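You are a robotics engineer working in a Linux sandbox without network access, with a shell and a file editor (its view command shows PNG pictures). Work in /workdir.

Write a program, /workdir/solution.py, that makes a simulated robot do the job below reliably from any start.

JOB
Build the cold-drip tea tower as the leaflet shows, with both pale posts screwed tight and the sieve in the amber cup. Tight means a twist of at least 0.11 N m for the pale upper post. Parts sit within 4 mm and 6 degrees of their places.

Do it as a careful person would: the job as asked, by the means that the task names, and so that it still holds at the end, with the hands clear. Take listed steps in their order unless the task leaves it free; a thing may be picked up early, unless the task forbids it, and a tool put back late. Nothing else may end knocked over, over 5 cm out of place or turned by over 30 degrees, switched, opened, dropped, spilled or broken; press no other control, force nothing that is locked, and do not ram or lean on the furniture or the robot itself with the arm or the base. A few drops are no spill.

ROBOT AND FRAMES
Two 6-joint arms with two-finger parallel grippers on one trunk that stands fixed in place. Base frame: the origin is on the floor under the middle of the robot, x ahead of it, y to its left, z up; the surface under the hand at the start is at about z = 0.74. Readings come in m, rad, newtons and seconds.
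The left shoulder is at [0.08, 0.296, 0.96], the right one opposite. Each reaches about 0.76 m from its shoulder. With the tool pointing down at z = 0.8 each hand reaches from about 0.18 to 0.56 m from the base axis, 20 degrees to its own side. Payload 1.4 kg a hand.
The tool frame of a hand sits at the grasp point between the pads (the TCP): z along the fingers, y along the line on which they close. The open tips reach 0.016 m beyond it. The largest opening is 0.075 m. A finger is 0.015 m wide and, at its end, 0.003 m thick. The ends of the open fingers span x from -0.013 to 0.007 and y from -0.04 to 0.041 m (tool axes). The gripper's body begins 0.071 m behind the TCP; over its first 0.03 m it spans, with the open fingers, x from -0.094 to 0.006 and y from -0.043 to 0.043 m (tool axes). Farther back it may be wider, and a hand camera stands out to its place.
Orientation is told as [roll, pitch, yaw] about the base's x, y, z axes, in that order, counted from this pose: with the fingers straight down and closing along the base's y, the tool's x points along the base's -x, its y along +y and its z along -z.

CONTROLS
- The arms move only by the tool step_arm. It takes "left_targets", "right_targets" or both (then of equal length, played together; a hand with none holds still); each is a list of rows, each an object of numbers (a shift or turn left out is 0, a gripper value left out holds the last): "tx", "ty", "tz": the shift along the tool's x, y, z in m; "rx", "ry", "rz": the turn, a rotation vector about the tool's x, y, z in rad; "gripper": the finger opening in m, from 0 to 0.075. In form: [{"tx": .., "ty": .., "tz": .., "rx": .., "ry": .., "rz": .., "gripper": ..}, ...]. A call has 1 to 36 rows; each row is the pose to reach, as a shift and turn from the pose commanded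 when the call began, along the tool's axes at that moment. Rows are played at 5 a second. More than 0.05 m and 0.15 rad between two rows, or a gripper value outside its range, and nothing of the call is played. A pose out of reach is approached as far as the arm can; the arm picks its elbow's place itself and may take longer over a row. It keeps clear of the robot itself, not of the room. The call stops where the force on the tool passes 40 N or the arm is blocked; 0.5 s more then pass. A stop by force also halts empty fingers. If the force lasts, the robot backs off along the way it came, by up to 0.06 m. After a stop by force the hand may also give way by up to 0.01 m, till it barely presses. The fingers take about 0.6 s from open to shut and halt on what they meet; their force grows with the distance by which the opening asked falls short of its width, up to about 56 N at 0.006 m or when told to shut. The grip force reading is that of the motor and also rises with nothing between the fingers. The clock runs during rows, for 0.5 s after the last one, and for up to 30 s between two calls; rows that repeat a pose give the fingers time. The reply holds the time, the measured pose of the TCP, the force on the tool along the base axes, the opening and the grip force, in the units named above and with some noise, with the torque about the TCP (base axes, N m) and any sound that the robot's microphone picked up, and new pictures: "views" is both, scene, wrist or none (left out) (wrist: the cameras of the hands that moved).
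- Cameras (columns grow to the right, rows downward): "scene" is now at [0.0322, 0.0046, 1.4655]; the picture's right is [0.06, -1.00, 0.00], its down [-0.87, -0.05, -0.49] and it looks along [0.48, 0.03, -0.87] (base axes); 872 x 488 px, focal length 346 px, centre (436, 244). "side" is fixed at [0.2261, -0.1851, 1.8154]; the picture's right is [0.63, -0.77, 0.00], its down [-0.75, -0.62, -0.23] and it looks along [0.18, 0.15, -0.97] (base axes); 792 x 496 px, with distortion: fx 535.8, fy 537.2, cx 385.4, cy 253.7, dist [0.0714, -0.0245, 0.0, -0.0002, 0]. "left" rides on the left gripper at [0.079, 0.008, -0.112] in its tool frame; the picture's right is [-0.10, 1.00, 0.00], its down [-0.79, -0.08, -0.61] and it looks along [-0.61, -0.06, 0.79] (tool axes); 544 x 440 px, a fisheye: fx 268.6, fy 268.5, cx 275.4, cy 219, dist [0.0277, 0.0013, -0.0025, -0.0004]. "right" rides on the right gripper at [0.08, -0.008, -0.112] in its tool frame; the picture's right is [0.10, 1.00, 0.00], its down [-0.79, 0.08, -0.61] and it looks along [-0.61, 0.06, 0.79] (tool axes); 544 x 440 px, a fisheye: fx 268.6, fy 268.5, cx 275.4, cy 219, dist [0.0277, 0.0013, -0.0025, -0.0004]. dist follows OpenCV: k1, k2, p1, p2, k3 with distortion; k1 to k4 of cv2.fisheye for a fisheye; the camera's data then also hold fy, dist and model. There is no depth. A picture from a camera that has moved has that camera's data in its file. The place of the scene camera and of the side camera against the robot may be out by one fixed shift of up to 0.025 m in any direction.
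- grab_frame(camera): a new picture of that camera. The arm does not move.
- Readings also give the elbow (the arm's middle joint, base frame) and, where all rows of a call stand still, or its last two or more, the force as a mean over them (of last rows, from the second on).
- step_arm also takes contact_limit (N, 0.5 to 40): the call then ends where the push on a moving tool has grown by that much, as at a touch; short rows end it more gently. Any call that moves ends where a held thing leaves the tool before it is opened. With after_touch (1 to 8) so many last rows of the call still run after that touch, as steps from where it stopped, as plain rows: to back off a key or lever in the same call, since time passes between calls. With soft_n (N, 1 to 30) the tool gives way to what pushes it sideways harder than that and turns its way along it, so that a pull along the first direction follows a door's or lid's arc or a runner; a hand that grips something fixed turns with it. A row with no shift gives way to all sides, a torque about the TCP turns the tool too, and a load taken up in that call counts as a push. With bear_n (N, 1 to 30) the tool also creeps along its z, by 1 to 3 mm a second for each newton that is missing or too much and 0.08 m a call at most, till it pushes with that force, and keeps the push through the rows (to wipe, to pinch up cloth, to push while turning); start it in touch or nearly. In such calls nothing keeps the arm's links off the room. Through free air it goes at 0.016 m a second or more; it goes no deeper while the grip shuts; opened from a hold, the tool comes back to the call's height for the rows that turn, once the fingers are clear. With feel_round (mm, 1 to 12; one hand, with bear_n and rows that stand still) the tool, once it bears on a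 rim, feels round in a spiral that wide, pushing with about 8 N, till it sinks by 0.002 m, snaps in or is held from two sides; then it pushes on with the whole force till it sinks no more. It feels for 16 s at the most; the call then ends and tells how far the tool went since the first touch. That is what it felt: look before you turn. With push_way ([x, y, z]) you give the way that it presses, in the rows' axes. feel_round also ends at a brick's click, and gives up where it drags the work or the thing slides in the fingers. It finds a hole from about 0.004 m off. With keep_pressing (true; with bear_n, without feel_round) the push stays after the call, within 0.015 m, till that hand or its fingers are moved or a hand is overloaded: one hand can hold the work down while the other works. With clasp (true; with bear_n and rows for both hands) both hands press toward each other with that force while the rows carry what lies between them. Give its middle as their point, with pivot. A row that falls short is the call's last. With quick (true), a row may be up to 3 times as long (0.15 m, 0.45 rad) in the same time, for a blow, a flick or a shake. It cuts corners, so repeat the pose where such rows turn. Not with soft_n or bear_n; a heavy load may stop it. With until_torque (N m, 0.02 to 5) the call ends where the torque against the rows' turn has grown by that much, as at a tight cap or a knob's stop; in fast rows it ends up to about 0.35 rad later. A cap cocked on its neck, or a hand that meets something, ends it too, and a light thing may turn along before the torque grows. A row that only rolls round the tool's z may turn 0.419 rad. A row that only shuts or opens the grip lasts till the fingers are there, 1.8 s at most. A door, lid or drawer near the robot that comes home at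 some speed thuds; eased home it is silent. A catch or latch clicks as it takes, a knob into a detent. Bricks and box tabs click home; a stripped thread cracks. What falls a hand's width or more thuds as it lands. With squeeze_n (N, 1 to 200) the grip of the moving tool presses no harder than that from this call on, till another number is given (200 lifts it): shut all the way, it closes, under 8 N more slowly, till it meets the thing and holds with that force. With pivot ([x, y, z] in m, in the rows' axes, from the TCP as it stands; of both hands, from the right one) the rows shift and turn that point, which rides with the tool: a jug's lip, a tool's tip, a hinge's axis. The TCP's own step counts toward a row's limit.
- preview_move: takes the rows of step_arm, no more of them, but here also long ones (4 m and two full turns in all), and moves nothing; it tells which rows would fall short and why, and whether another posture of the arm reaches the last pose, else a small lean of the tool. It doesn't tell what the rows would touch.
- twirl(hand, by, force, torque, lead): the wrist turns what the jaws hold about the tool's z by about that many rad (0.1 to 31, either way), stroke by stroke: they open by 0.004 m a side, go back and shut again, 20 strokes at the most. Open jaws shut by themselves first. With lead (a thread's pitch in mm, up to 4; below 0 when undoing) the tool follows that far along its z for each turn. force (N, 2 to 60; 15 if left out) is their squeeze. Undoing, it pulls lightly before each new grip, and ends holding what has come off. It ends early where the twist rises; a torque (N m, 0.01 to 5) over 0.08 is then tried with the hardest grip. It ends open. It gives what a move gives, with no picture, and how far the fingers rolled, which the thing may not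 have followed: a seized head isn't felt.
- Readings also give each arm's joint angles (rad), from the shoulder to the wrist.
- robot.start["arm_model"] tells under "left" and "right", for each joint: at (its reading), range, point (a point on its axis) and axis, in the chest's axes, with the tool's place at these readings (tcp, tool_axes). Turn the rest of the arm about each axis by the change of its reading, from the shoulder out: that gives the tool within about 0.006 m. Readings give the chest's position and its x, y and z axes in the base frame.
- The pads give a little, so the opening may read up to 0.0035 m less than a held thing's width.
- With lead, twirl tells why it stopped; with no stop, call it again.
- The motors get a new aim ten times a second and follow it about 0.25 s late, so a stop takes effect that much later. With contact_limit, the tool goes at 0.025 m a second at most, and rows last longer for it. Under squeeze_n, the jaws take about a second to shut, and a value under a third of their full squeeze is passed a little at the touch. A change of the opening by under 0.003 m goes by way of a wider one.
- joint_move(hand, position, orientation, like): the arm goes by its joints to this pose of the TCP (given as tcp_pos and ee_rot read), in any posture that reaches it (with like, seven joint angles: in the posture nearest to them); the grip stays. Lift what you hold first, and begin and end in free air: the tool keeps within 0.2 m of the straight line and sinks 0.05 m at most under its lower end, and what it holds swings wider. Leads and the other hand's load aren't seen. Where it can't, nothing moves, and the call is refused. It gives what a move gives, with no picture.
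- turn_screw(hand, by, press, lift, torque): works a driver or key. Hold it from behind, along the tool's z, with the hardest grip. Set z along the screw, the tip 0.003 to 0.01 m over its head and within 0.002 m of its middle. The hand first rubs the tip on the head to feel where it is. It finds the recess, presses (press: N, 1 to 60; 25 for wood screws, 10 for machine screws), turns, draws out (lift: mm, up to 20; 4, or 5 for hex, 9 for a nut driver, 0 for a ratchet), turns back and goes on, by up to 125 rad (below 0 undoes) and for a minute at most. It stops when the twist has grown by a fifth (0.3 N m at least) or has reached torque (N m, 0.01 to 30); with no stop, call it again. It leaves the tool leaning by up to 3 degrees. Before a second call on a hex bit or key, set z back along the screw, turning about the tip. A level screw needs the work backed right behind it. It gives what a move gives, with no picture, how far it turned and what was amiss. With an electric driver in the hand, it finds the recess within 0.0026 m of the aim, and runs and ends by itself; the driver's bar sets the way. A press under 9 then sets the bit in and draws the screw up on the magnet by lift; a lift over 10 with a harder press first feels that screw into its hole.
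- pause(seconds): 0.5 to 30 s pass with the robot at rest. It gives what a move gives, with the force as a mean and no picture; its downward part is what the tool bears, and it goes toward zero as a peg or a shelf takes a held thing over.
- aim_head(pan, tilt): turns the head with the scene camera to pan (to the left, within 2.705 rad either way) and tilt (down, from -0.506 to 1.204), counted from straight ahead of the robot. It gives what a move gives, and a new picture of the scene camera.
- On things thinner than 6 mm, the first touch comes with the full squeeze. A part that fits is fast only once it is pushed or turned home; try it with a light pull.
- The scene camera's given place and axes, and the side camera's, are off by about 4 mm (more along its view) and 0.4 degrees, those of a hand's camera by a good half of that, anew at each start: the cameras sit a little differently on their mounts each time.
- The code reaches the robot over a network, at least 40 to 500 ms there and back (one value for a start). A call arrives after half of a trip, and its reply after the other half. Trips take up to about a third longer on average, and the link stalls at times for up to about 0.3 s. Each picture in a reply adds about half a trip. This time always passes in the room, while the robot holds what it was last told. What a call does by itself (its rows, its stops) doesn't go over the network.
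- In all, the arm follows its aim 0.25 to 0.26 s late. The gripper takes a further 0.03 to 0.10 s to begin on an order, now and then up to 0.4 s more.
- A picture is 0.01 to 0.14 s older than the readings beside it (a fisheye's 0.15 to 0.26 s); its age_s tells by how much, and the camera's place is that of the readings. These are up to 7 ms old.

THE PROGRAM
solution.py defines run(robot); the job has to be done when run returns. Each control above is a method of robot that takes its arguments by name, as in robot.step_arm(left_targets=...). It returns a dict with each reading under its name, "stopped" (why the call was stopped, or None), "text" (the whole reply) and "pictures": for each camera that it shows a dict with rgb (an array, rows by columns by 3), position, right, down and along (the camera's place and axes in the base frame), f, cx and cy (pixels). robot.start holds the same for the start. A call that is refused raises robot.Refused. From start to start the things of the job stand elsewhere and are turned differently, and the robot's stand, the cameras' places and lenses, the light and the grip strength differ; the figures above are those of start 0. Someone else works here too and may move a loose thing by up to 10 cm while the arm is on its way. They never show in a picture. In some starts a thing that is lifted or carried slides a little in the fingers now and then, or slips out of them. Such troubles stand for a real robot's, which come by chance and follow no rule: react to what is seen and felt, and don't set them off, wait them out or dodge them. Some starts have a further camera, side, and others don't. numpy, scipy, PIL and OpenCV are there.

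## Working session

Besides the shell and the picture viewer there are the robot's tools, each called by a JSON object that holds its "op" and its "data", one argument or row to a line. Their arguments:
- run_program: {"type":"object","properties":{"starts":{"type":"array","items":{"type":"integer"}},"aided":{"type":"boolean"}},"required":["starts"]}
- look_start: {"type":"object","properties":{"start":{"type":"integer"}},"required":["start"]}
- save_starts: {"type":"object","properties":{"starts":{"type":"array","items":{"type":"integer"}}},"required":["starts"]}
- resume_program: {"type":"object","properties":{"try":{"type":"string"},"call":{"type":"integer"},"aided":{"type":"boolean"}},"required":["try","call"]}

Start 0 reads:
time_s: 0.0
left_tcp_pos: [0.3597, 0.2281, 0.9663]
left_ee_rot: [-0.007, -0.007, -0.007]
left_wrist_force: [0.1, 0.3, -0.5]
left_ft_torque: [0.01, 0.01, -0.03]
left_finger_gap: 0.0753
left_grip_force: 0.0
left_joint angles: [0.204, 0.297, 0.0, 1.538, 1.3, 1.566, 0.197]
left_elbow: [0.1555, 0.2819, 1.2117]
right_tcp_pos: [0.2838, -0.4209, 0.9642]
right_ee_rot: [-0.005, 0.012, -0.01]
right_wrist_force: [0.2, 0.3, 0.4]
right_ft_torque: [-0.01, -0.03, -0.02]
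right_finger_gap: 0.0751
right_grip_force: 0.1
right_joint angles: [-0.421, 0.094, 0.0, 1.792, 1.264, 1.581, -0.41]
right_elbow: [0.101, -0.315, 1.2221]
chest position: [0.0, -0.0001, 0.96]
chest axes: [[1.0, 0.0004, 0.0], [-0.0004, 1.0, 0.0], [0.0, 0.0, 1.0]]
head pan, tilt: [0.058, 1.063]
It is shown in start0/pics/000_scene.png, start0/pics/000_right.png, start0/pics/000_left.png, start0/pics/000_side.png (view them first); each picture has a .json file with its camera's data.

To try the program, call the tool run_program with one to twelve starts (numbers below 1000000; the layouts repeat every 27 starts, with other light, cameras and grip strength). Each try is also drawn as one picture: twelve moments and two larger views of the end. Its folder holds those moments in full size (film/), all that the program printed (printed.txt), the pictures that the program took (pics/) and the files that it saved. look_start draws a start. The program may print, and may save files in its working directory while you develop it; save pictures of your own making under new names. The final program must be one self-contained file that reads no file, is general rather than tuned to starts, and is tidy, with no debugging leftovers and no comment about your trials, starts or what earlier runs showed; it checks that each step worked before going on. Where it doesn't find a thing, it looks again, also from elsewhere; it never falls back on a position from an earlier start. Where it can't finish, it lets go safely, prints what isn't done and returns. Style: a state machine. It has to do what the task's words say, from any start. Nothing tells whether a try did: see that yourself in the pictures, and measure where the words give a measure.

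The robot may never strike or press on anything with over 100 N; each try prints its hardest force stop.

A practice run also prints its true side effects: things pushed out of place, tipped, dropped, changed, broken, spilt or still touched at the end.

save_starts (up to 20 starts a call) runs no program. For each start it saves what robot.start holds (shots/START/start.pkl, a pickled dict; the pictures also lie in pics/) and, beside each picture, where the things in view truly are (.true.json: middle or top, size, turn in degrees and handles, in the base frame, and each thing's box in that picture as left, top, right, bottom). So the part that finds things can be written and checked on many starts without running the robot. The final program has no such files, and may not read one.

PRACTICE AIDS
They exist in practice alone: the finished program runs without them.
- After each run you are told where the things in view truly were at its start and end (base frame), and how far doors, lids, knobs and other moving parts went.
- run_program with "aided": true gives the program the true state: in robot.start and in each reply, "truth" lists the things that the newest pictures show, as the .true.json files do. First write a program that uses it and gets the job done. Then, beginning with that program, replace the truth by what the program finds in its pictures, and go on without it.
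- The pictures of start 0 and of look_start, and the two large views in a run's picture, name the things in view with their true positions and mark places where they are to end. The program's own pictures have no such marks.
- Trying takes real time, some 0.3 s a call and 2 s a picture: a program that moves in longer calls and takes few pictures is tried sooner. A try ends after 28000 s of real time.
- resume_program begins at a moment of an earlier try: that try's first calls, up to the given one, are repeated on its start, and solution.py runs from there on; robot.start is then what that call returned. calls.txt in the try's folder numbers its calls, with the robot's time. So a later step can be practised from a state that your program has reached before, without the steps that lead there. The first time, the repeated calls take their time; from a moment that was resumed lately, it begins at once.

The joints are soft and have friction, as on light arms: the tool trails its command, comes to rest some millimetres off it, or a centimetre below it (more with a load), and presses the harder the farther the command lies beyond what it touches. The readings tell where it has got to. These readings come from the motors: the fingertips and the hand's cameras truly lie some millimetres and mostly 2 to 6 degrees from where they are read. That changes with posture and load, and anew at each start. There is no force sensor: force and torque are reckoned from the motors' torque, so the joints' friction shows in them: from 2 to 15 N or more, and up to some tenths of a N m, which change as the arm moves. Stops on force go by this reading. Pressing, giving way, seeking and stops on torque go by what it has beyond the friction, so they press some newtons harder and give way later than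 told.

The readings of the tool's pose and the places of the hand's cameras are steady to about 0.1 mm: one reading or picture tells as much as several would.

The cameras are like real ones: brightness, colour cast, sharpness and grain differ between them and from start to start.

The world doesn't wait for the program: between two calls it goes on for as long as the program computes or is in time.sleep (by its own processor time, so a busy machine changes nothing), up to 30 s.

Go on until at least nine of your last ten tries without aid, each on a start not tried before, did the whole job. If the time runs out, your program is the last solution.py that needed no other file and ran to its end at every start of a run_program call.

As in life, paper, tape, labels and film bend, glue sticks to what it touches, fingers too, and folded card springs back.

```bash
cd /workdir; ls -laR . | head -50; cat start0/pics/*.json
```

```text
.:
total 16
drwxr-xr-x  4 agent agent 4096 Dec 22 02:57 .
drwxr-xr-x 22 root  root  4096 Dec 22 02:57 ..
drwxr-xr-x  2 agent agent 4096 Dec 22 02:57 pics
drwxr-xr-x  3 agent agent 4096 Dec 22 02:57 start0

./pics:
total 8
drwxr-xr-x 2 agent agent 4096 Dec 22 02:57 .
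drwxr-xr-x 4 agent agent 4096 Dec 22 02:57 ..

./start0:
total 12
drwxr-xr-x 3 agent agent 4096 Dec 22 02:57 .
drwxr-xr-x 4 agent agent 4096 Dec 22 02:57 ..
drwxr-xr-x 2 agent agent 4096 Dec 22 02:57 pics

./start0/pics:
total 1664
drwxr-xr-x 2 agent agent   4096 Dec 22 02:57 .
drwxr-xr-x 3 agent agent   4096 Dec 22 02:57 ..
-rw-r--r-- 1 agent agent    273 Jan  1  1970 000_left.json
-rw-r--r-- 1 agent agent 309700 Jan  1  1970 000_left.png
-rw-r--r-- 1 agent agent    276 Jan  1  1970 000_right.json
-rw-r--r-- 1 agent agent 297920 Jan  1  1970 000_right.png
-rw-r--r-- 1 agent agent    195 Jan  1  1970 000_scene.json
-rw-r--r-- 1 agent agent 548287 Jan  1  1970 000_scene.png
-rw-r--r-- 1 agent agent    275 Jan  1  1970 000_side.json
-rw-r--r-- 1 agent agent 519550 Jan  1  1970 000_side.png
{"position": [0.2794, 0.2376, 1.077], "right": [0.1044, 0.9945, -0.0051], "down": [0.7821, -0.079, 0.6181], "along": [0.6142, -0.0684, -0.7861], "f": 268.6, "cx": 275.4, "cy": 219.0, "fy": 268.5, "dist": [0.0277, 0.0013, -0.0025, -0.0004], "model": "fisheye", "age_s": 0.2}{"position": [0.2058, -0.4271, 1.0768], "right": [-0.0872, 0.9962, -0.0036], "down": [0.7954, 0.0718, 0.6017], "along": [0.5998, 0.0497, -0.7987], "f": 268.6, "cx": 275.4, "cy": 219.0, "fy": 268.5, "dist": [0.0277, 0.0013, -0.0025, -0.0004], "model": "fisheye", "age_s": 0.23}{"position": [0.0322, 0.0046, 1.4655], "right": [0.0585, -0.9983, 0.0], "down": [-0.8725, -0.0511, -0.4859], "along": [0.485, 0.0284, -0.874], "f": 345.8, "cx": 436.0, "cy": 244.0, "age_s": 0.03}{"position": [0.2261, -0.1851, 1.8154], "right": [0.6324, -0.7746, 0.0], "down": [-0.7534, -0.6152, -0.2321], "along": [0.1798, 0.1468, -0.9727], "f": 535.8, "cx": 385.4, "cy": 253.7, "fy": 537.2, "dist": [0.0714, -0.0245, 0.0, -0.0002, 0], "model": "radial",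 "age_s": 0.111}
```

View /workdir/start0/pics/000_scene.png

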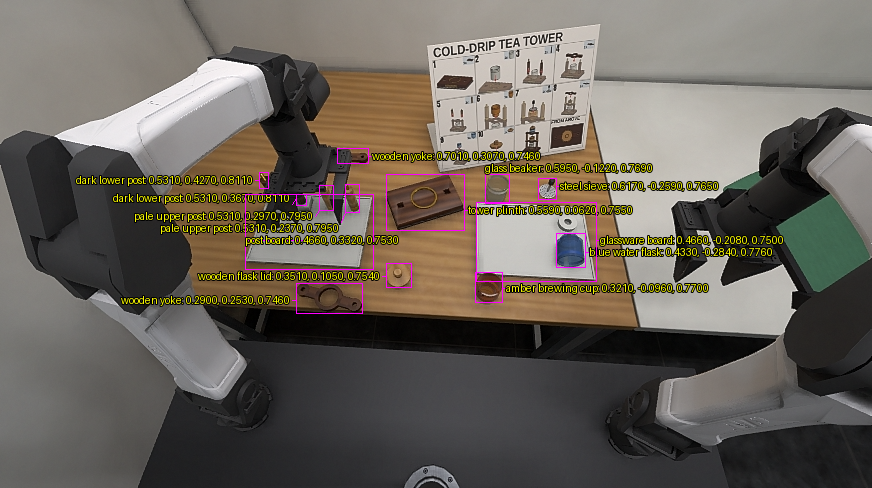

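View /workdir/start0/pics/000_right.png

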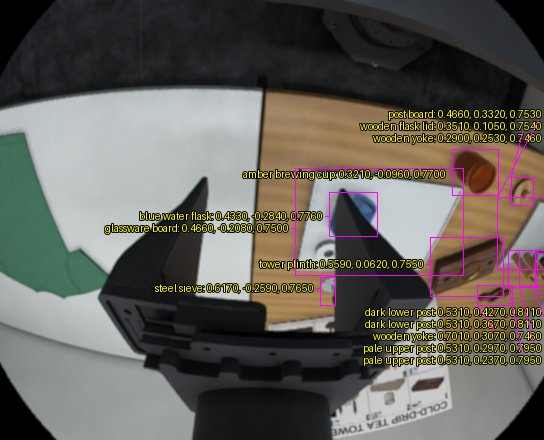

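View /workdir/start0/pics/000_left.png

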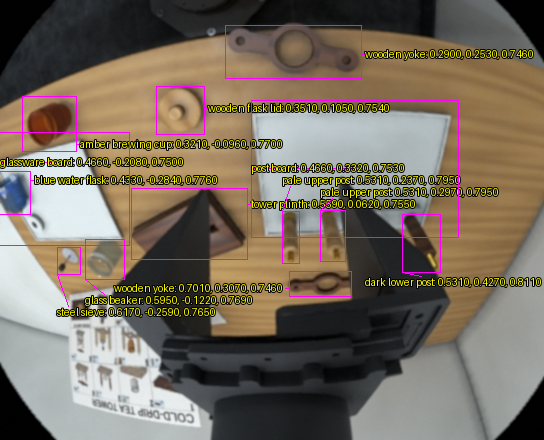

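View /workdir/start0/pics/000_side.png

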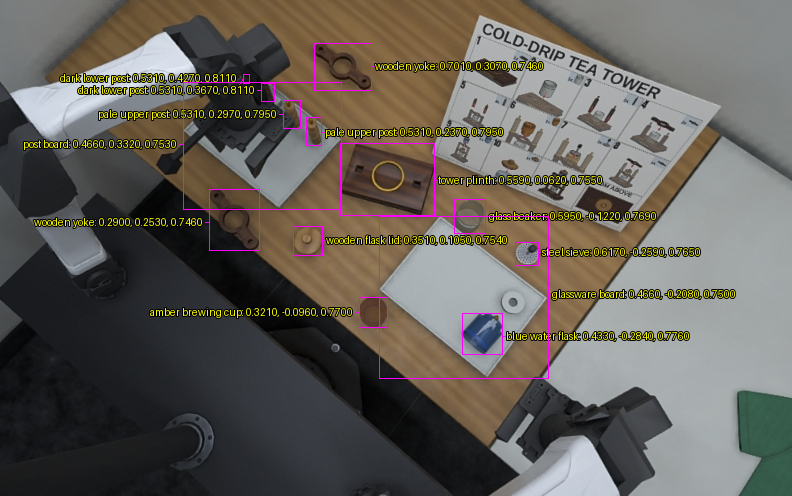

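{"op": "save_starts", "data": {
  "starts": [0,1,2,3,4,5,6,7,8,9,10,11,12,13]
}}

```text
shots/0: start.pkl, pics/000_scene.true.json, pics/000_right.true.json, pics/000_left.true.json, pics/000_side.true.json
shots/1: start.pkl, pics/000_scene.true.json, pics/000_right.true.json, pics/000_left.true.json, pics/000_side.true.json
shots/2: start.pkl, pics/000_scene.true.json, pics/000_right.true.json, pics/000_left.true.json, pics/000_side.true.json
shots/3: start.pkl, pics/000_scene.true.json, pics/000_right.true.json, pics/000_left.true.json, pics/000_side.true.json
shots/4: start.pkl, pics/000_scene.true.json, pics/000_right.true.json, pics/000_left.true.json, pics/000_side.true.json
shots/5: start.pkl, pics/000_scene.true.json, pics/000_right.true.json, pics/000_left.true.json, pics/000_side.true.json
shots/6: start.pkl, pics/000_scene.true.json, pics/000_right.true.json, pics/000_left.true.json, pics/000_side.true.json
shots/7: start.pkl, pics/000_scene.true.json, pics/000_right.true.json, pics/000_left.true.json, pics/000_side.true.json
shots/8: start.pkl, pics/000_scene.true.json, pics/000_right.true.json, pics/000_left.true.json, pics/000_side.true.json
shots/9: start.pkl, pics/000_scene.true.json, pics/000_right.true.json, pics/000_left.true.json, pics/000_side.true.json
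shots/10: start.pkl, pics/000_scene.true.json, pics/000_right.true.json, pics/000_left.true.json, pics/000_side.true.json
shots/11: start.pkl, pics/000_scene.true.json, pics/000_right.true.json, pics/000_left.true.json, pics/000_side.true.json
shots/12: start.pkl, pics/000_scene.true.json, pics/000_right.true.json, pics/000_left.true.json, pics/000_side.true.json
shots/13: start.pkl, pics/000_scene.true.json, pics/000_right.true.json, pics/000_left.true.json, pics/000_side.true.json
```

```bash
cd /workdir; nproc; free -g; python3 -c "
import sys,numpy,scipy,cv2,PIL;print(sys.version,numpy.__version__,scipy.__version__,cv2.__version__,PIL.__version__)"; pip list 2>/dev/null; which gcc g++ cc
```

```text
2
               total        used        free      shared  buff/cache   available
Mem:               3           0           3           0           0           3
Swap:              0           0           0
3.13.15 (main, Aug  5 2026, 12:25:43) [GCC 15.3.0] 2.3.5 1.16.1 4.12.0 12.3.0which: no gcc in (/usr/local/sbin:/usr/local/bin:/usr/sbin:/usr/bin:/sbin:/bin)
which: no g++ in (/usr/local/sbin:/usr/local/bin:/usr/sbin:/usr/bin:/sbin:/bin)
which: no cc in (/usr/local/sbin:/usr/local/bin:/usr/sbin:/usr/bin:/sbin:/bin)
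```

```bash
cd /workdir; ls -R shots/0; python3 -c "
import json
for c in ['scene','left']:
    d=json.load(open(f'shots/0/pics/000_{c}.true.json'))
    print(c)
    for t in (d if isinstance(d,list) else d.items()): print(t)
import pickle
s=pickle.load(open('shots/0/start.pkl','rb'))
for k,v in s.items():
    if k=='pictures':
        for c,p in v.items(): print(c,{a:(b if a!='rgb' else b.shape) for a,b in p.items()})
    else: print(k,repr(v))
"
```

```text
shots/0:
pics
start.pkl

shots/0/pics:
000_left.json
000_left.png
000_left.true.json
000_right.json
000_right.png
000_right.true.json
000_scene.json
000_scene.png
000_scene.true.json
000_side.json
000_side.png
000_side.true.json
scene
('time_s', 0.0)
('things', [{'name': 'tower plinth', 'centre': [0.559, 0.062, 0.755], 'size': [0.176, 0.11, 0.03], 'yaw': 113.0, 'tilt': 0, 'foot_top_z': [0.74, 0.77], 'box': [386, 174, 464, 230]}, {'name': 'dark lower post', 'centre': [0.531, 0.427, 0.811], 'size': [0.021, 0.021, 0.121], 'yaw': -90.0, 'tilt': 0, 'foot_top_z': [0.75, 0.871], 'box': [259, 172, 268, 188]}, {'name': 'dark lower post', 'centre': [0.531, 0.367, 0.811], 'size': [0.021, 0.021, 0.121], 'yaw': -90.0, 'tilt': 0, 'foot_top_z': [0.75, 0.871], 'box': [296, 194, 306, 205]}, {'name': 'wooden yoke', 'centre': [0.29, 0.253, 0.746], 'size': [0.151, 0.059, 0.012], 'yaw': -103.0, 'tilt': 0, 'foot_top_z': [0.74, 0.752], 'box': [296, 283, 362, 313]}, {'name': 'wooden yoke', 'centre': [0.701, 0.307, 0.746], 'size': [0.151, 0.059, 0.012], 'yaw': 91.0, 'tilt': 0, 'foot_top_z': [0.74, 0.752], 'box': [337, 148, 368, 163]}, {'name': 'glass beaker', 'centre': [0.595, -0.122, 0.769], 'size': [0.054, 0.054, 0.058], 'yaw': 115.0, 'tilt': 0, 'foot_top_z': [0.74, 0.798], 'box': [485, 174, 509, 203]}, {'name': 'amber brewing cup', 'centre':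 [0.321, -0.096, 0.77], 'size': [0.053, 0.053, 0.06], 'yaw': -152.0, 'tilt': 0, 'foot_top_z': [0.74, 0.8], 'box': [475, 272, 502, 302]}, {'name': 'steel sieve', 'centre': [0.617, -0.259, 0.765], 'size': [0.046, 0.046, 0.05], 'yaw': 74.0, 'tilt': 0, 'foot_top_z': [0.74, 0.79], 'box': [538, 178, 556, 199]}, {'name': 'blue water flask', 'centre': [0.433, -0.284, 0.776], 'size': [0.057, 0.057, 0.073], 'yaw': 86.0, 'tilt': 90, 'foot_top_z': [0.739, 0.814], 'box': [556, 233, 585, 267]}, {'name': 'wooden flask lid', 'centre': [0.351, 0.105, 0.754], 'size': [0.058, 0.058, 0.028], 'yaw': -153.0, 'tilt': 0, 'foot_top_z': [0.74, 0.768], 'box': [386, 263, 411, 287]}, {'name': 'pale upper post', 'centre': [0.531, 0.297, 0.795], 'size': [0.021, 0.021, 0.094], 'yaw': 90.0, 'tilt': 0, 'foot_top_z': [0.748, 0.842], 'box': [319, 185, 333, 210]}, {'name': 'pale upper post', 'centre': [0.531, 0.237, 0.795], 'size': [0.021, 0.021, 0.094], 'yaw': 90.0, 'tilt': 0, 'foot_top_z': [0.748, 0.842], 'box': [345, 184, 359, 212]}, {'name': 'post board', 'centre': [0.466, 0.332, 0.753], 'size': [0.27, 0.2, 0.027], 'yaw': -90.0, 'tilt': 0, 'foot_top_z': [0.74, 0.767], 'box': [245, 194, 373, 269]}, {'name': 'glassware board', 'centre': [0.466, -0.208, 0.75], 'size': [0.27, 0.2, 0.02], 'yaw': -90.0, 'tilt': 0, 'foot_top_z': [0.74, 0.76], 'box': [476, 202, 596, 281]}])
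left
('time_s', 0.0)
('things', [{'name': 'tower plinth', 'centre': [0.559, 0.062, 0.755], 'size': [0.176, 0.11, 0.03], 'yaw': 113.0, 'tilt': 0, 'foot_top_z': [0.74, 0.77], 'box': [131, 188, 247, 259]}, {'name': 'dark lower post', 'centre': [0.531, 0.427, 0.811], 'size': [0.021, 0.021, 0.121], 'yaw': -90.0, 'tilt': 0, 'foot_top_z': [0.75, 0.871], 'box': [402, 214, 440, 272]}, {'name': 'dark lower post', 'centre': [0.531, 0.367, 0.811], 'size': [0.021, 0.021, 0.121], 'yaw': -90.0, 'tilt': 0, 'foot_top_z': [0.75, 0.871]}, {'name': 'wooden yoke', 'centre': [0.29, 0.253, 0.746], 'size': [0.151, 0.059, 0.012], 'yaw': -103.0, 'tilt': 0, 'foot_top_z': [0.74, 0.752], 'box': [225, 25, 361, 78]}, {'name': 'wooden yoke', 'centre': [0.701, 0.307, 0.746], 'size': [0.151, 0.059, 0.012], 'yaw': 91.0, 'tilt': 0, 'foot_top_z': [0.74, 0.752], 'box': [289, 271, 351, 296]}, {'name': 'glass beaker', 'centre': [0.595, -0.122, 0.769], 'size': [0.054, 0.054, 0.058], 'yaw': 115.0, 'tilt': 0, 'foot_top_z': [0.74, 0.798], 'box': [85, 239, 124, 279]}, {'name': 'amber brewing cup', 'centre': [0.321, -0.096, 0.77], 'size': [0.053, 0.053, 0.06], 'yaw': -152.0, 'tilt': 0, 'foot_top_z': [0.74, 0.8], 'box': [22, 96, 76, 151]}, {'name': 'steel sieve', 'centre': [0.617, -0.259, 0.765], 'size': [0.046, 0.046, 0.05], 'yaw': 74.0, 'tilt': 0, 'foot_top_z': [0.74, 0.79], 'box': [57, 247, 80, 274]}, {'name': 'blue water flask', 'centre': [0.433, -0.284, 0.776], 'size': [0.057, 0.057, 0.073], 'yaw': 86.0, 'tilt': 90, 'foot_top_z': [0.739, 0.814], 'box': [-6, 171, 30, 214]}, {'name': 'wooden flask lid', 'centre': [0.351, 0.105, 0.754], 'size': [0.058, 0.058, 0.028], 'yaw': -153.0, 'tilt': 0, 'foot_top_z': [0.74, 0.768], 'box': [156, 86, 204, 134]}, {'name': 'pale upper post', 'centre': [0.531, 0.297, 0.795], 'size':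 [0.021, 0.021, 0.094], 'yaw': 90.0, 'tilt': 0, 'foot_top_z': [0.748, 0.842], 'box': [320, 210, 345, 261]}, {'name': 'pale upper post', 'centre': [0.531, 0.237, 0.795], 'size': [0.021, 0.021, 0.094], 'yaw': 90.0, 'tilt': 0, 'foot_top_z': [0.748, 0.842], 'box': [282, 211, 299, 263]}, {'name': 'post board', 'centre': [0.466, 0.332, 0.753], 'size': [0.27, 0.2, 0.027], 'yaw': -90.0, 'tilt': 0, 'foot_top_z': [0.74, 0.767], 'box': [251, 100, 458, 237]}, {'name': 'glassware board', 'centre': [0.466, -0.208, 0.75], 'size': [0.27, 0.2, 0.02], 'yaw': -90.0, 'tilt': 0, 'foot_top_z': [0.74, 0.76], 'box': [-7, 132, 129, 245]}])
stopped None
text 'time_s: 0.0\nleft_tcp_pos: [0.3597, 0.2281, 0.9663]\nleft_ee_rot: [-0.007, -0.007, -0.007]\nleft_wrist_force: [0.1, 0.3, -0.5]\nleft_ft_torque: [0.01, 0.01, -0.03]\nleft_finger_gap: 0.0753\nleft_grip_force: 0.0\nleft_joint angles: [0.204, 0.297, 0.0, 1.538, 1.3, 1.566, 0.197]\nleft_elbow: [0.1555, 0.2819, 1.2117]\nright_tcp_pos: [0.2838, -0.4209, 0.9642]\nright_ee_rot: [-0.005, 0.012, -0.01]\nright_wrist_force: [0.2, 0.3, 0.4]\nright_ft_torque: [-0.01, -0.03, -0.02]\nright_finger_gap: 0.0751\nright_grip_force: 0.1\nright_joint angles: [-0.421, 0.094, 0.0, 1.792, 1.264, 1.581, -0.41]\nright_elbow: [0.101, -0.315, 1.2221]\nchest position: [0.0, -0.0001, 0.96]\nchest axes: [[1.0, 0.0004, 0.0], [-0.0004, 1.0, 0.0], [0.0, 0.0, 1.0]]\nhead pan, tilt: [0.058, 1.063]'
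time_s 0.0
left_tcp_pos [0.3597, 0.2281, 0.9663]
left_ee_rot [-0.007, -0.007, -0.007]
left_wrist_force [0.1, 0.3, -0.5]
left_ft_torque [0.01, 0.01, -0.03]
left_finger_gap 0.0753
left_grip_force 0.0
left_joint angles [0.204, 0.297, 0.0, 1.538, 1.3, 1.566, 0.197]
left_elbow [0.1555, 0.2819, 1.2117]
right_tcp_pos [0.2838, -0.4209, 0.9642]
right_ee_rot [-0.005, 0.012, -0.01]
right_wrist_force [0.2, 0.3, 0.4]
right_ft_torque [-0.01, -0.03, -0.02]
right_finger_gap 0.0751
right_grip_force 0.1
right_joint angles [-0.421, 0.094, 0.0, 1.792, 1.264, 1.581, -0.41]
right_elbow [0.101, -0.315, 1.2221]
chest position [0.0, -0.0001, 0.96]
chest axes [[1.0, 0.0004, 0.0], [-0.0004, 1.0, 0.0], [0.0, 0.0, 1.0]]
head pan, tilt [0.058, 1.063]
scene {'position': array([0.0322, 0.0046, 1.4655]), 'right': array([ 0.0585, -0.9983,  0.    ]), 'down': array([-0.8725, -0.0511, -0.4859]), 'along': array([ 0.485 ,  0.0284, -0.874 ]), 'f': 345.8, 'cx': 436.0, 'cy': 244.0, 'age_s': 0.03, 'rgb': (488, 872, 3)}
right {'position': array([ 0.2058, -0.4271,  1.0768]), 'right': array([-0.0872,  0.9962, -0.0036]), 'down': array([0.7954, 0.0718, 0.6017]), 'along': array([ 0.5998,  0.0497, -0.7987]), 'f': 268.6, 'cx': 275.4, 'cy': 219.0, 'fy': 268.5, 'dist': array([ 0.0277,  0.0013, -0.0025, -0.0004]), 'model': 'fisheye', 'age_s': 0.23, 'rgb': (440, 544, 3)}
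left {'position': array([0.2794, 0.2376, 1.077 ]), 'right': array([ 0.1044,  0.9945, -0.0051]), 'down': array([ 0.7821, -0.079 ,  0.6181]), 'along': array([ 0.6142, -0.0684, -0.7861]), 'f': 268.6, 'cx': 275.4, 'cy': 219.0, 'fy': 268.5, 'dist': array([ 0.0277,  0.0013, -0.0025, -0.0004]), 'model': 'fisheye', 'age_s': 0.2, 'rgb': (440, 544, 3)}
side {'position': array([ 0.2261, -0.1851,  1.8154]), 'right': array([ 0.6324, -0.7746,  0.    ]), 'down': array([-0.7534, -0.6152, -0.2321]), 'along': array([ 0.1798,  0.1468, -0.9727]), 'f': 535.8, 'cx': 385.4, 'cy': 253.7, 'fy': 537.2, 'dist': array([ 0.0714, -0.0245,  0.    , -0.0002,  0.    ]), 'model': 'radial', 'age_s': 0.111, 'rgb': (496, 792, 3)}
arm_model {'left': {'at': [0.20508, 0.29636, 0.0, 1.53711, 1.3001, 1.56591, 0.19809], 'range': [[-2.58309, 3.01942], [-1.53589, 2.05949], [0.0, 0.0], [0.03491, 3.05433], [-1.53589, 1.53589], [0.03491, 3.10669], [-2.05949, 2.05949]], 'point': [[0.06, 0.3, -0.0409], [0.0796, 0.2959, 0.0], [0.0796, 0.2959, 0.0], [0.155, 0.2802, 0.2525], [0.4019, 0.2289, 0.2469], [0.4412, 0.2207, 0.1732], [0.4028, 0.2285, 0.1376]], 'axis': [[0.0, 0.0, -1.0], [0.2036, 0.9791, 0.0], [0.0, 0.0, 0.0], [0.2036, 0.9791, 0.0], [0.2036, 0.9791, 0.0], [0.979, -0.2036, 0.0082], [-0.0071, 0.0064, 1.0]], 'slides': [False, False, False, False, False, False, False], 'tcp': [0.3597, 0.228, 0.0063], 'tool_axes': [[-1.0, 0.007, -0.0071], [0.0071, 1.0, -0.0064], [0.0071, -0.0064, -1.0]]}, 'right': {'at': [-0.42062, 0.09338, 0.0, 1.79315, 1.26432, 1.58109, -0.40963], 'range': [[-2.58309, 3.01942], [-1.53589, 2.05949], [0.0, 0.0], [0.03491, 3.05433], [-1.53589, 1.53589], [0.03491, 3.10669], [-2.05949, 2.05949]], 'point': [[0.06, -0.3, -0.0409], [0.0783, -0.3081, 0.0], [0.0783, -0.3081, 0.0], [0.1007, -0.3182, 0.2628], [0.3303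, -0.4209, 0.2438], [0.3658, -0.4368, 0.1694], [0.3292, -0.4209, 0.1345]], 'axis': [[0.0, 0.0, 1.0], [0.4084, 0.9128, 0.0], [0.0, 0.0, 0.0], [0.4084, 0.9128, 0.0], [0.4084, 0.9128, 0.0], [-0.9128, 0.4084, 0.0093], [-0.0127, -0.0056, -0.9999]], 'slides': [False, False, False, False, False, False, False], 'tcp': [0.2836, -0.4211, 0.0041], 'tool_axes': [[-0.9999, 0.011, 0.0127], [0.0109, 0.9999, -0.0057], [-0.0127, -0.0056, -0.9999]]}}
```

{"op": "save_starts", "data": {
  "starts": [14,15,16,17,18,19,20,21,22,23,24,25,26]
}}

```text
shots/14: start.pkl, pics/000_scene.true.json, pics/000_right.true.json, pics/000_left.true.json, pics/000_side.true.json
shots/15: start.pkl, pics/000_scene.true.json, pics/000_right.true.json, pics/000_left.true.json, pics/000_side.true.json
shots/16: start.pkl, pics/000_scene.true.json, pics/000_right.true.json, pics/000_left.true.json, pics/000_side.true.json
shots/17: start.pkl, pics/000_scene.true.json, pics/000_right.true.json, pics/000_left.true.json, pics/000_side.true.json
shots/18: start.pkl, pics/000_scene.true.json, pics/000_right.true.json, pics/000_left.true.json, pics/000_side.true.json
shots/19: start.pkl, pics/000_scene.true.json, pics/000_right.true.json, pics/000_left.true.json, pics/000_side.true.json
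shots/20: start.pkl, pics/000_scene.true.json, pics/000_right.true.json, pics/000_left.true.json, pics/000_side.true.json
shots/21: start.pkl, pics/000_scene.true.json, pics/000_right.true.json, pics/000_left.true.json, pics/000_side.true.json
shots/22: start.pkl, pics/000_scene.true.json, pics/000_right.true.json, pics/000_left.true.json, pics/000_side.true.json
shots/23: start.pkl, pics/000_scene.true.json, pics/000_right.true.json, pics/000_left.true.json, pics/000_side.true.json
shots/24: start.pkl, pics/000_scene.true.json, pics/000_right.true.json, pics/000_left.true.json, pics/000_side.true.json
shots/25: start.pkl, pics/000_scene.true.json, pics/000_right.true.json, pics/000_left.true.json, pics/000_side.true.json
shots/26: start.pkl, pics/000_scene.true.json, pics/000_right.true.json, pics/000_left.true.json, pics/000_side.true.json
```

```bash
cd /workdir; mkdir -p tmp; python3 -c "
from PIL import Image
im=Image.open('shots/0/pics/000_side.png').crop((420,0,740,250)).resize((1600,1250),Image.LANCZOS); im.save('tmp/leaf0.png')
W=Image.new('RGB',(3*600,3*380))
for k in range(3):
  for i in range(9):
    im=Image.open(f'shots/{k*9+i}/pics/000_scene.png').crop((150,0,750,380)); W.paste(im,((i%3)*600,(i//3)*380))
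  W.save(f'tmp/sc{k}.png')
"
```

```text
(no output)
```

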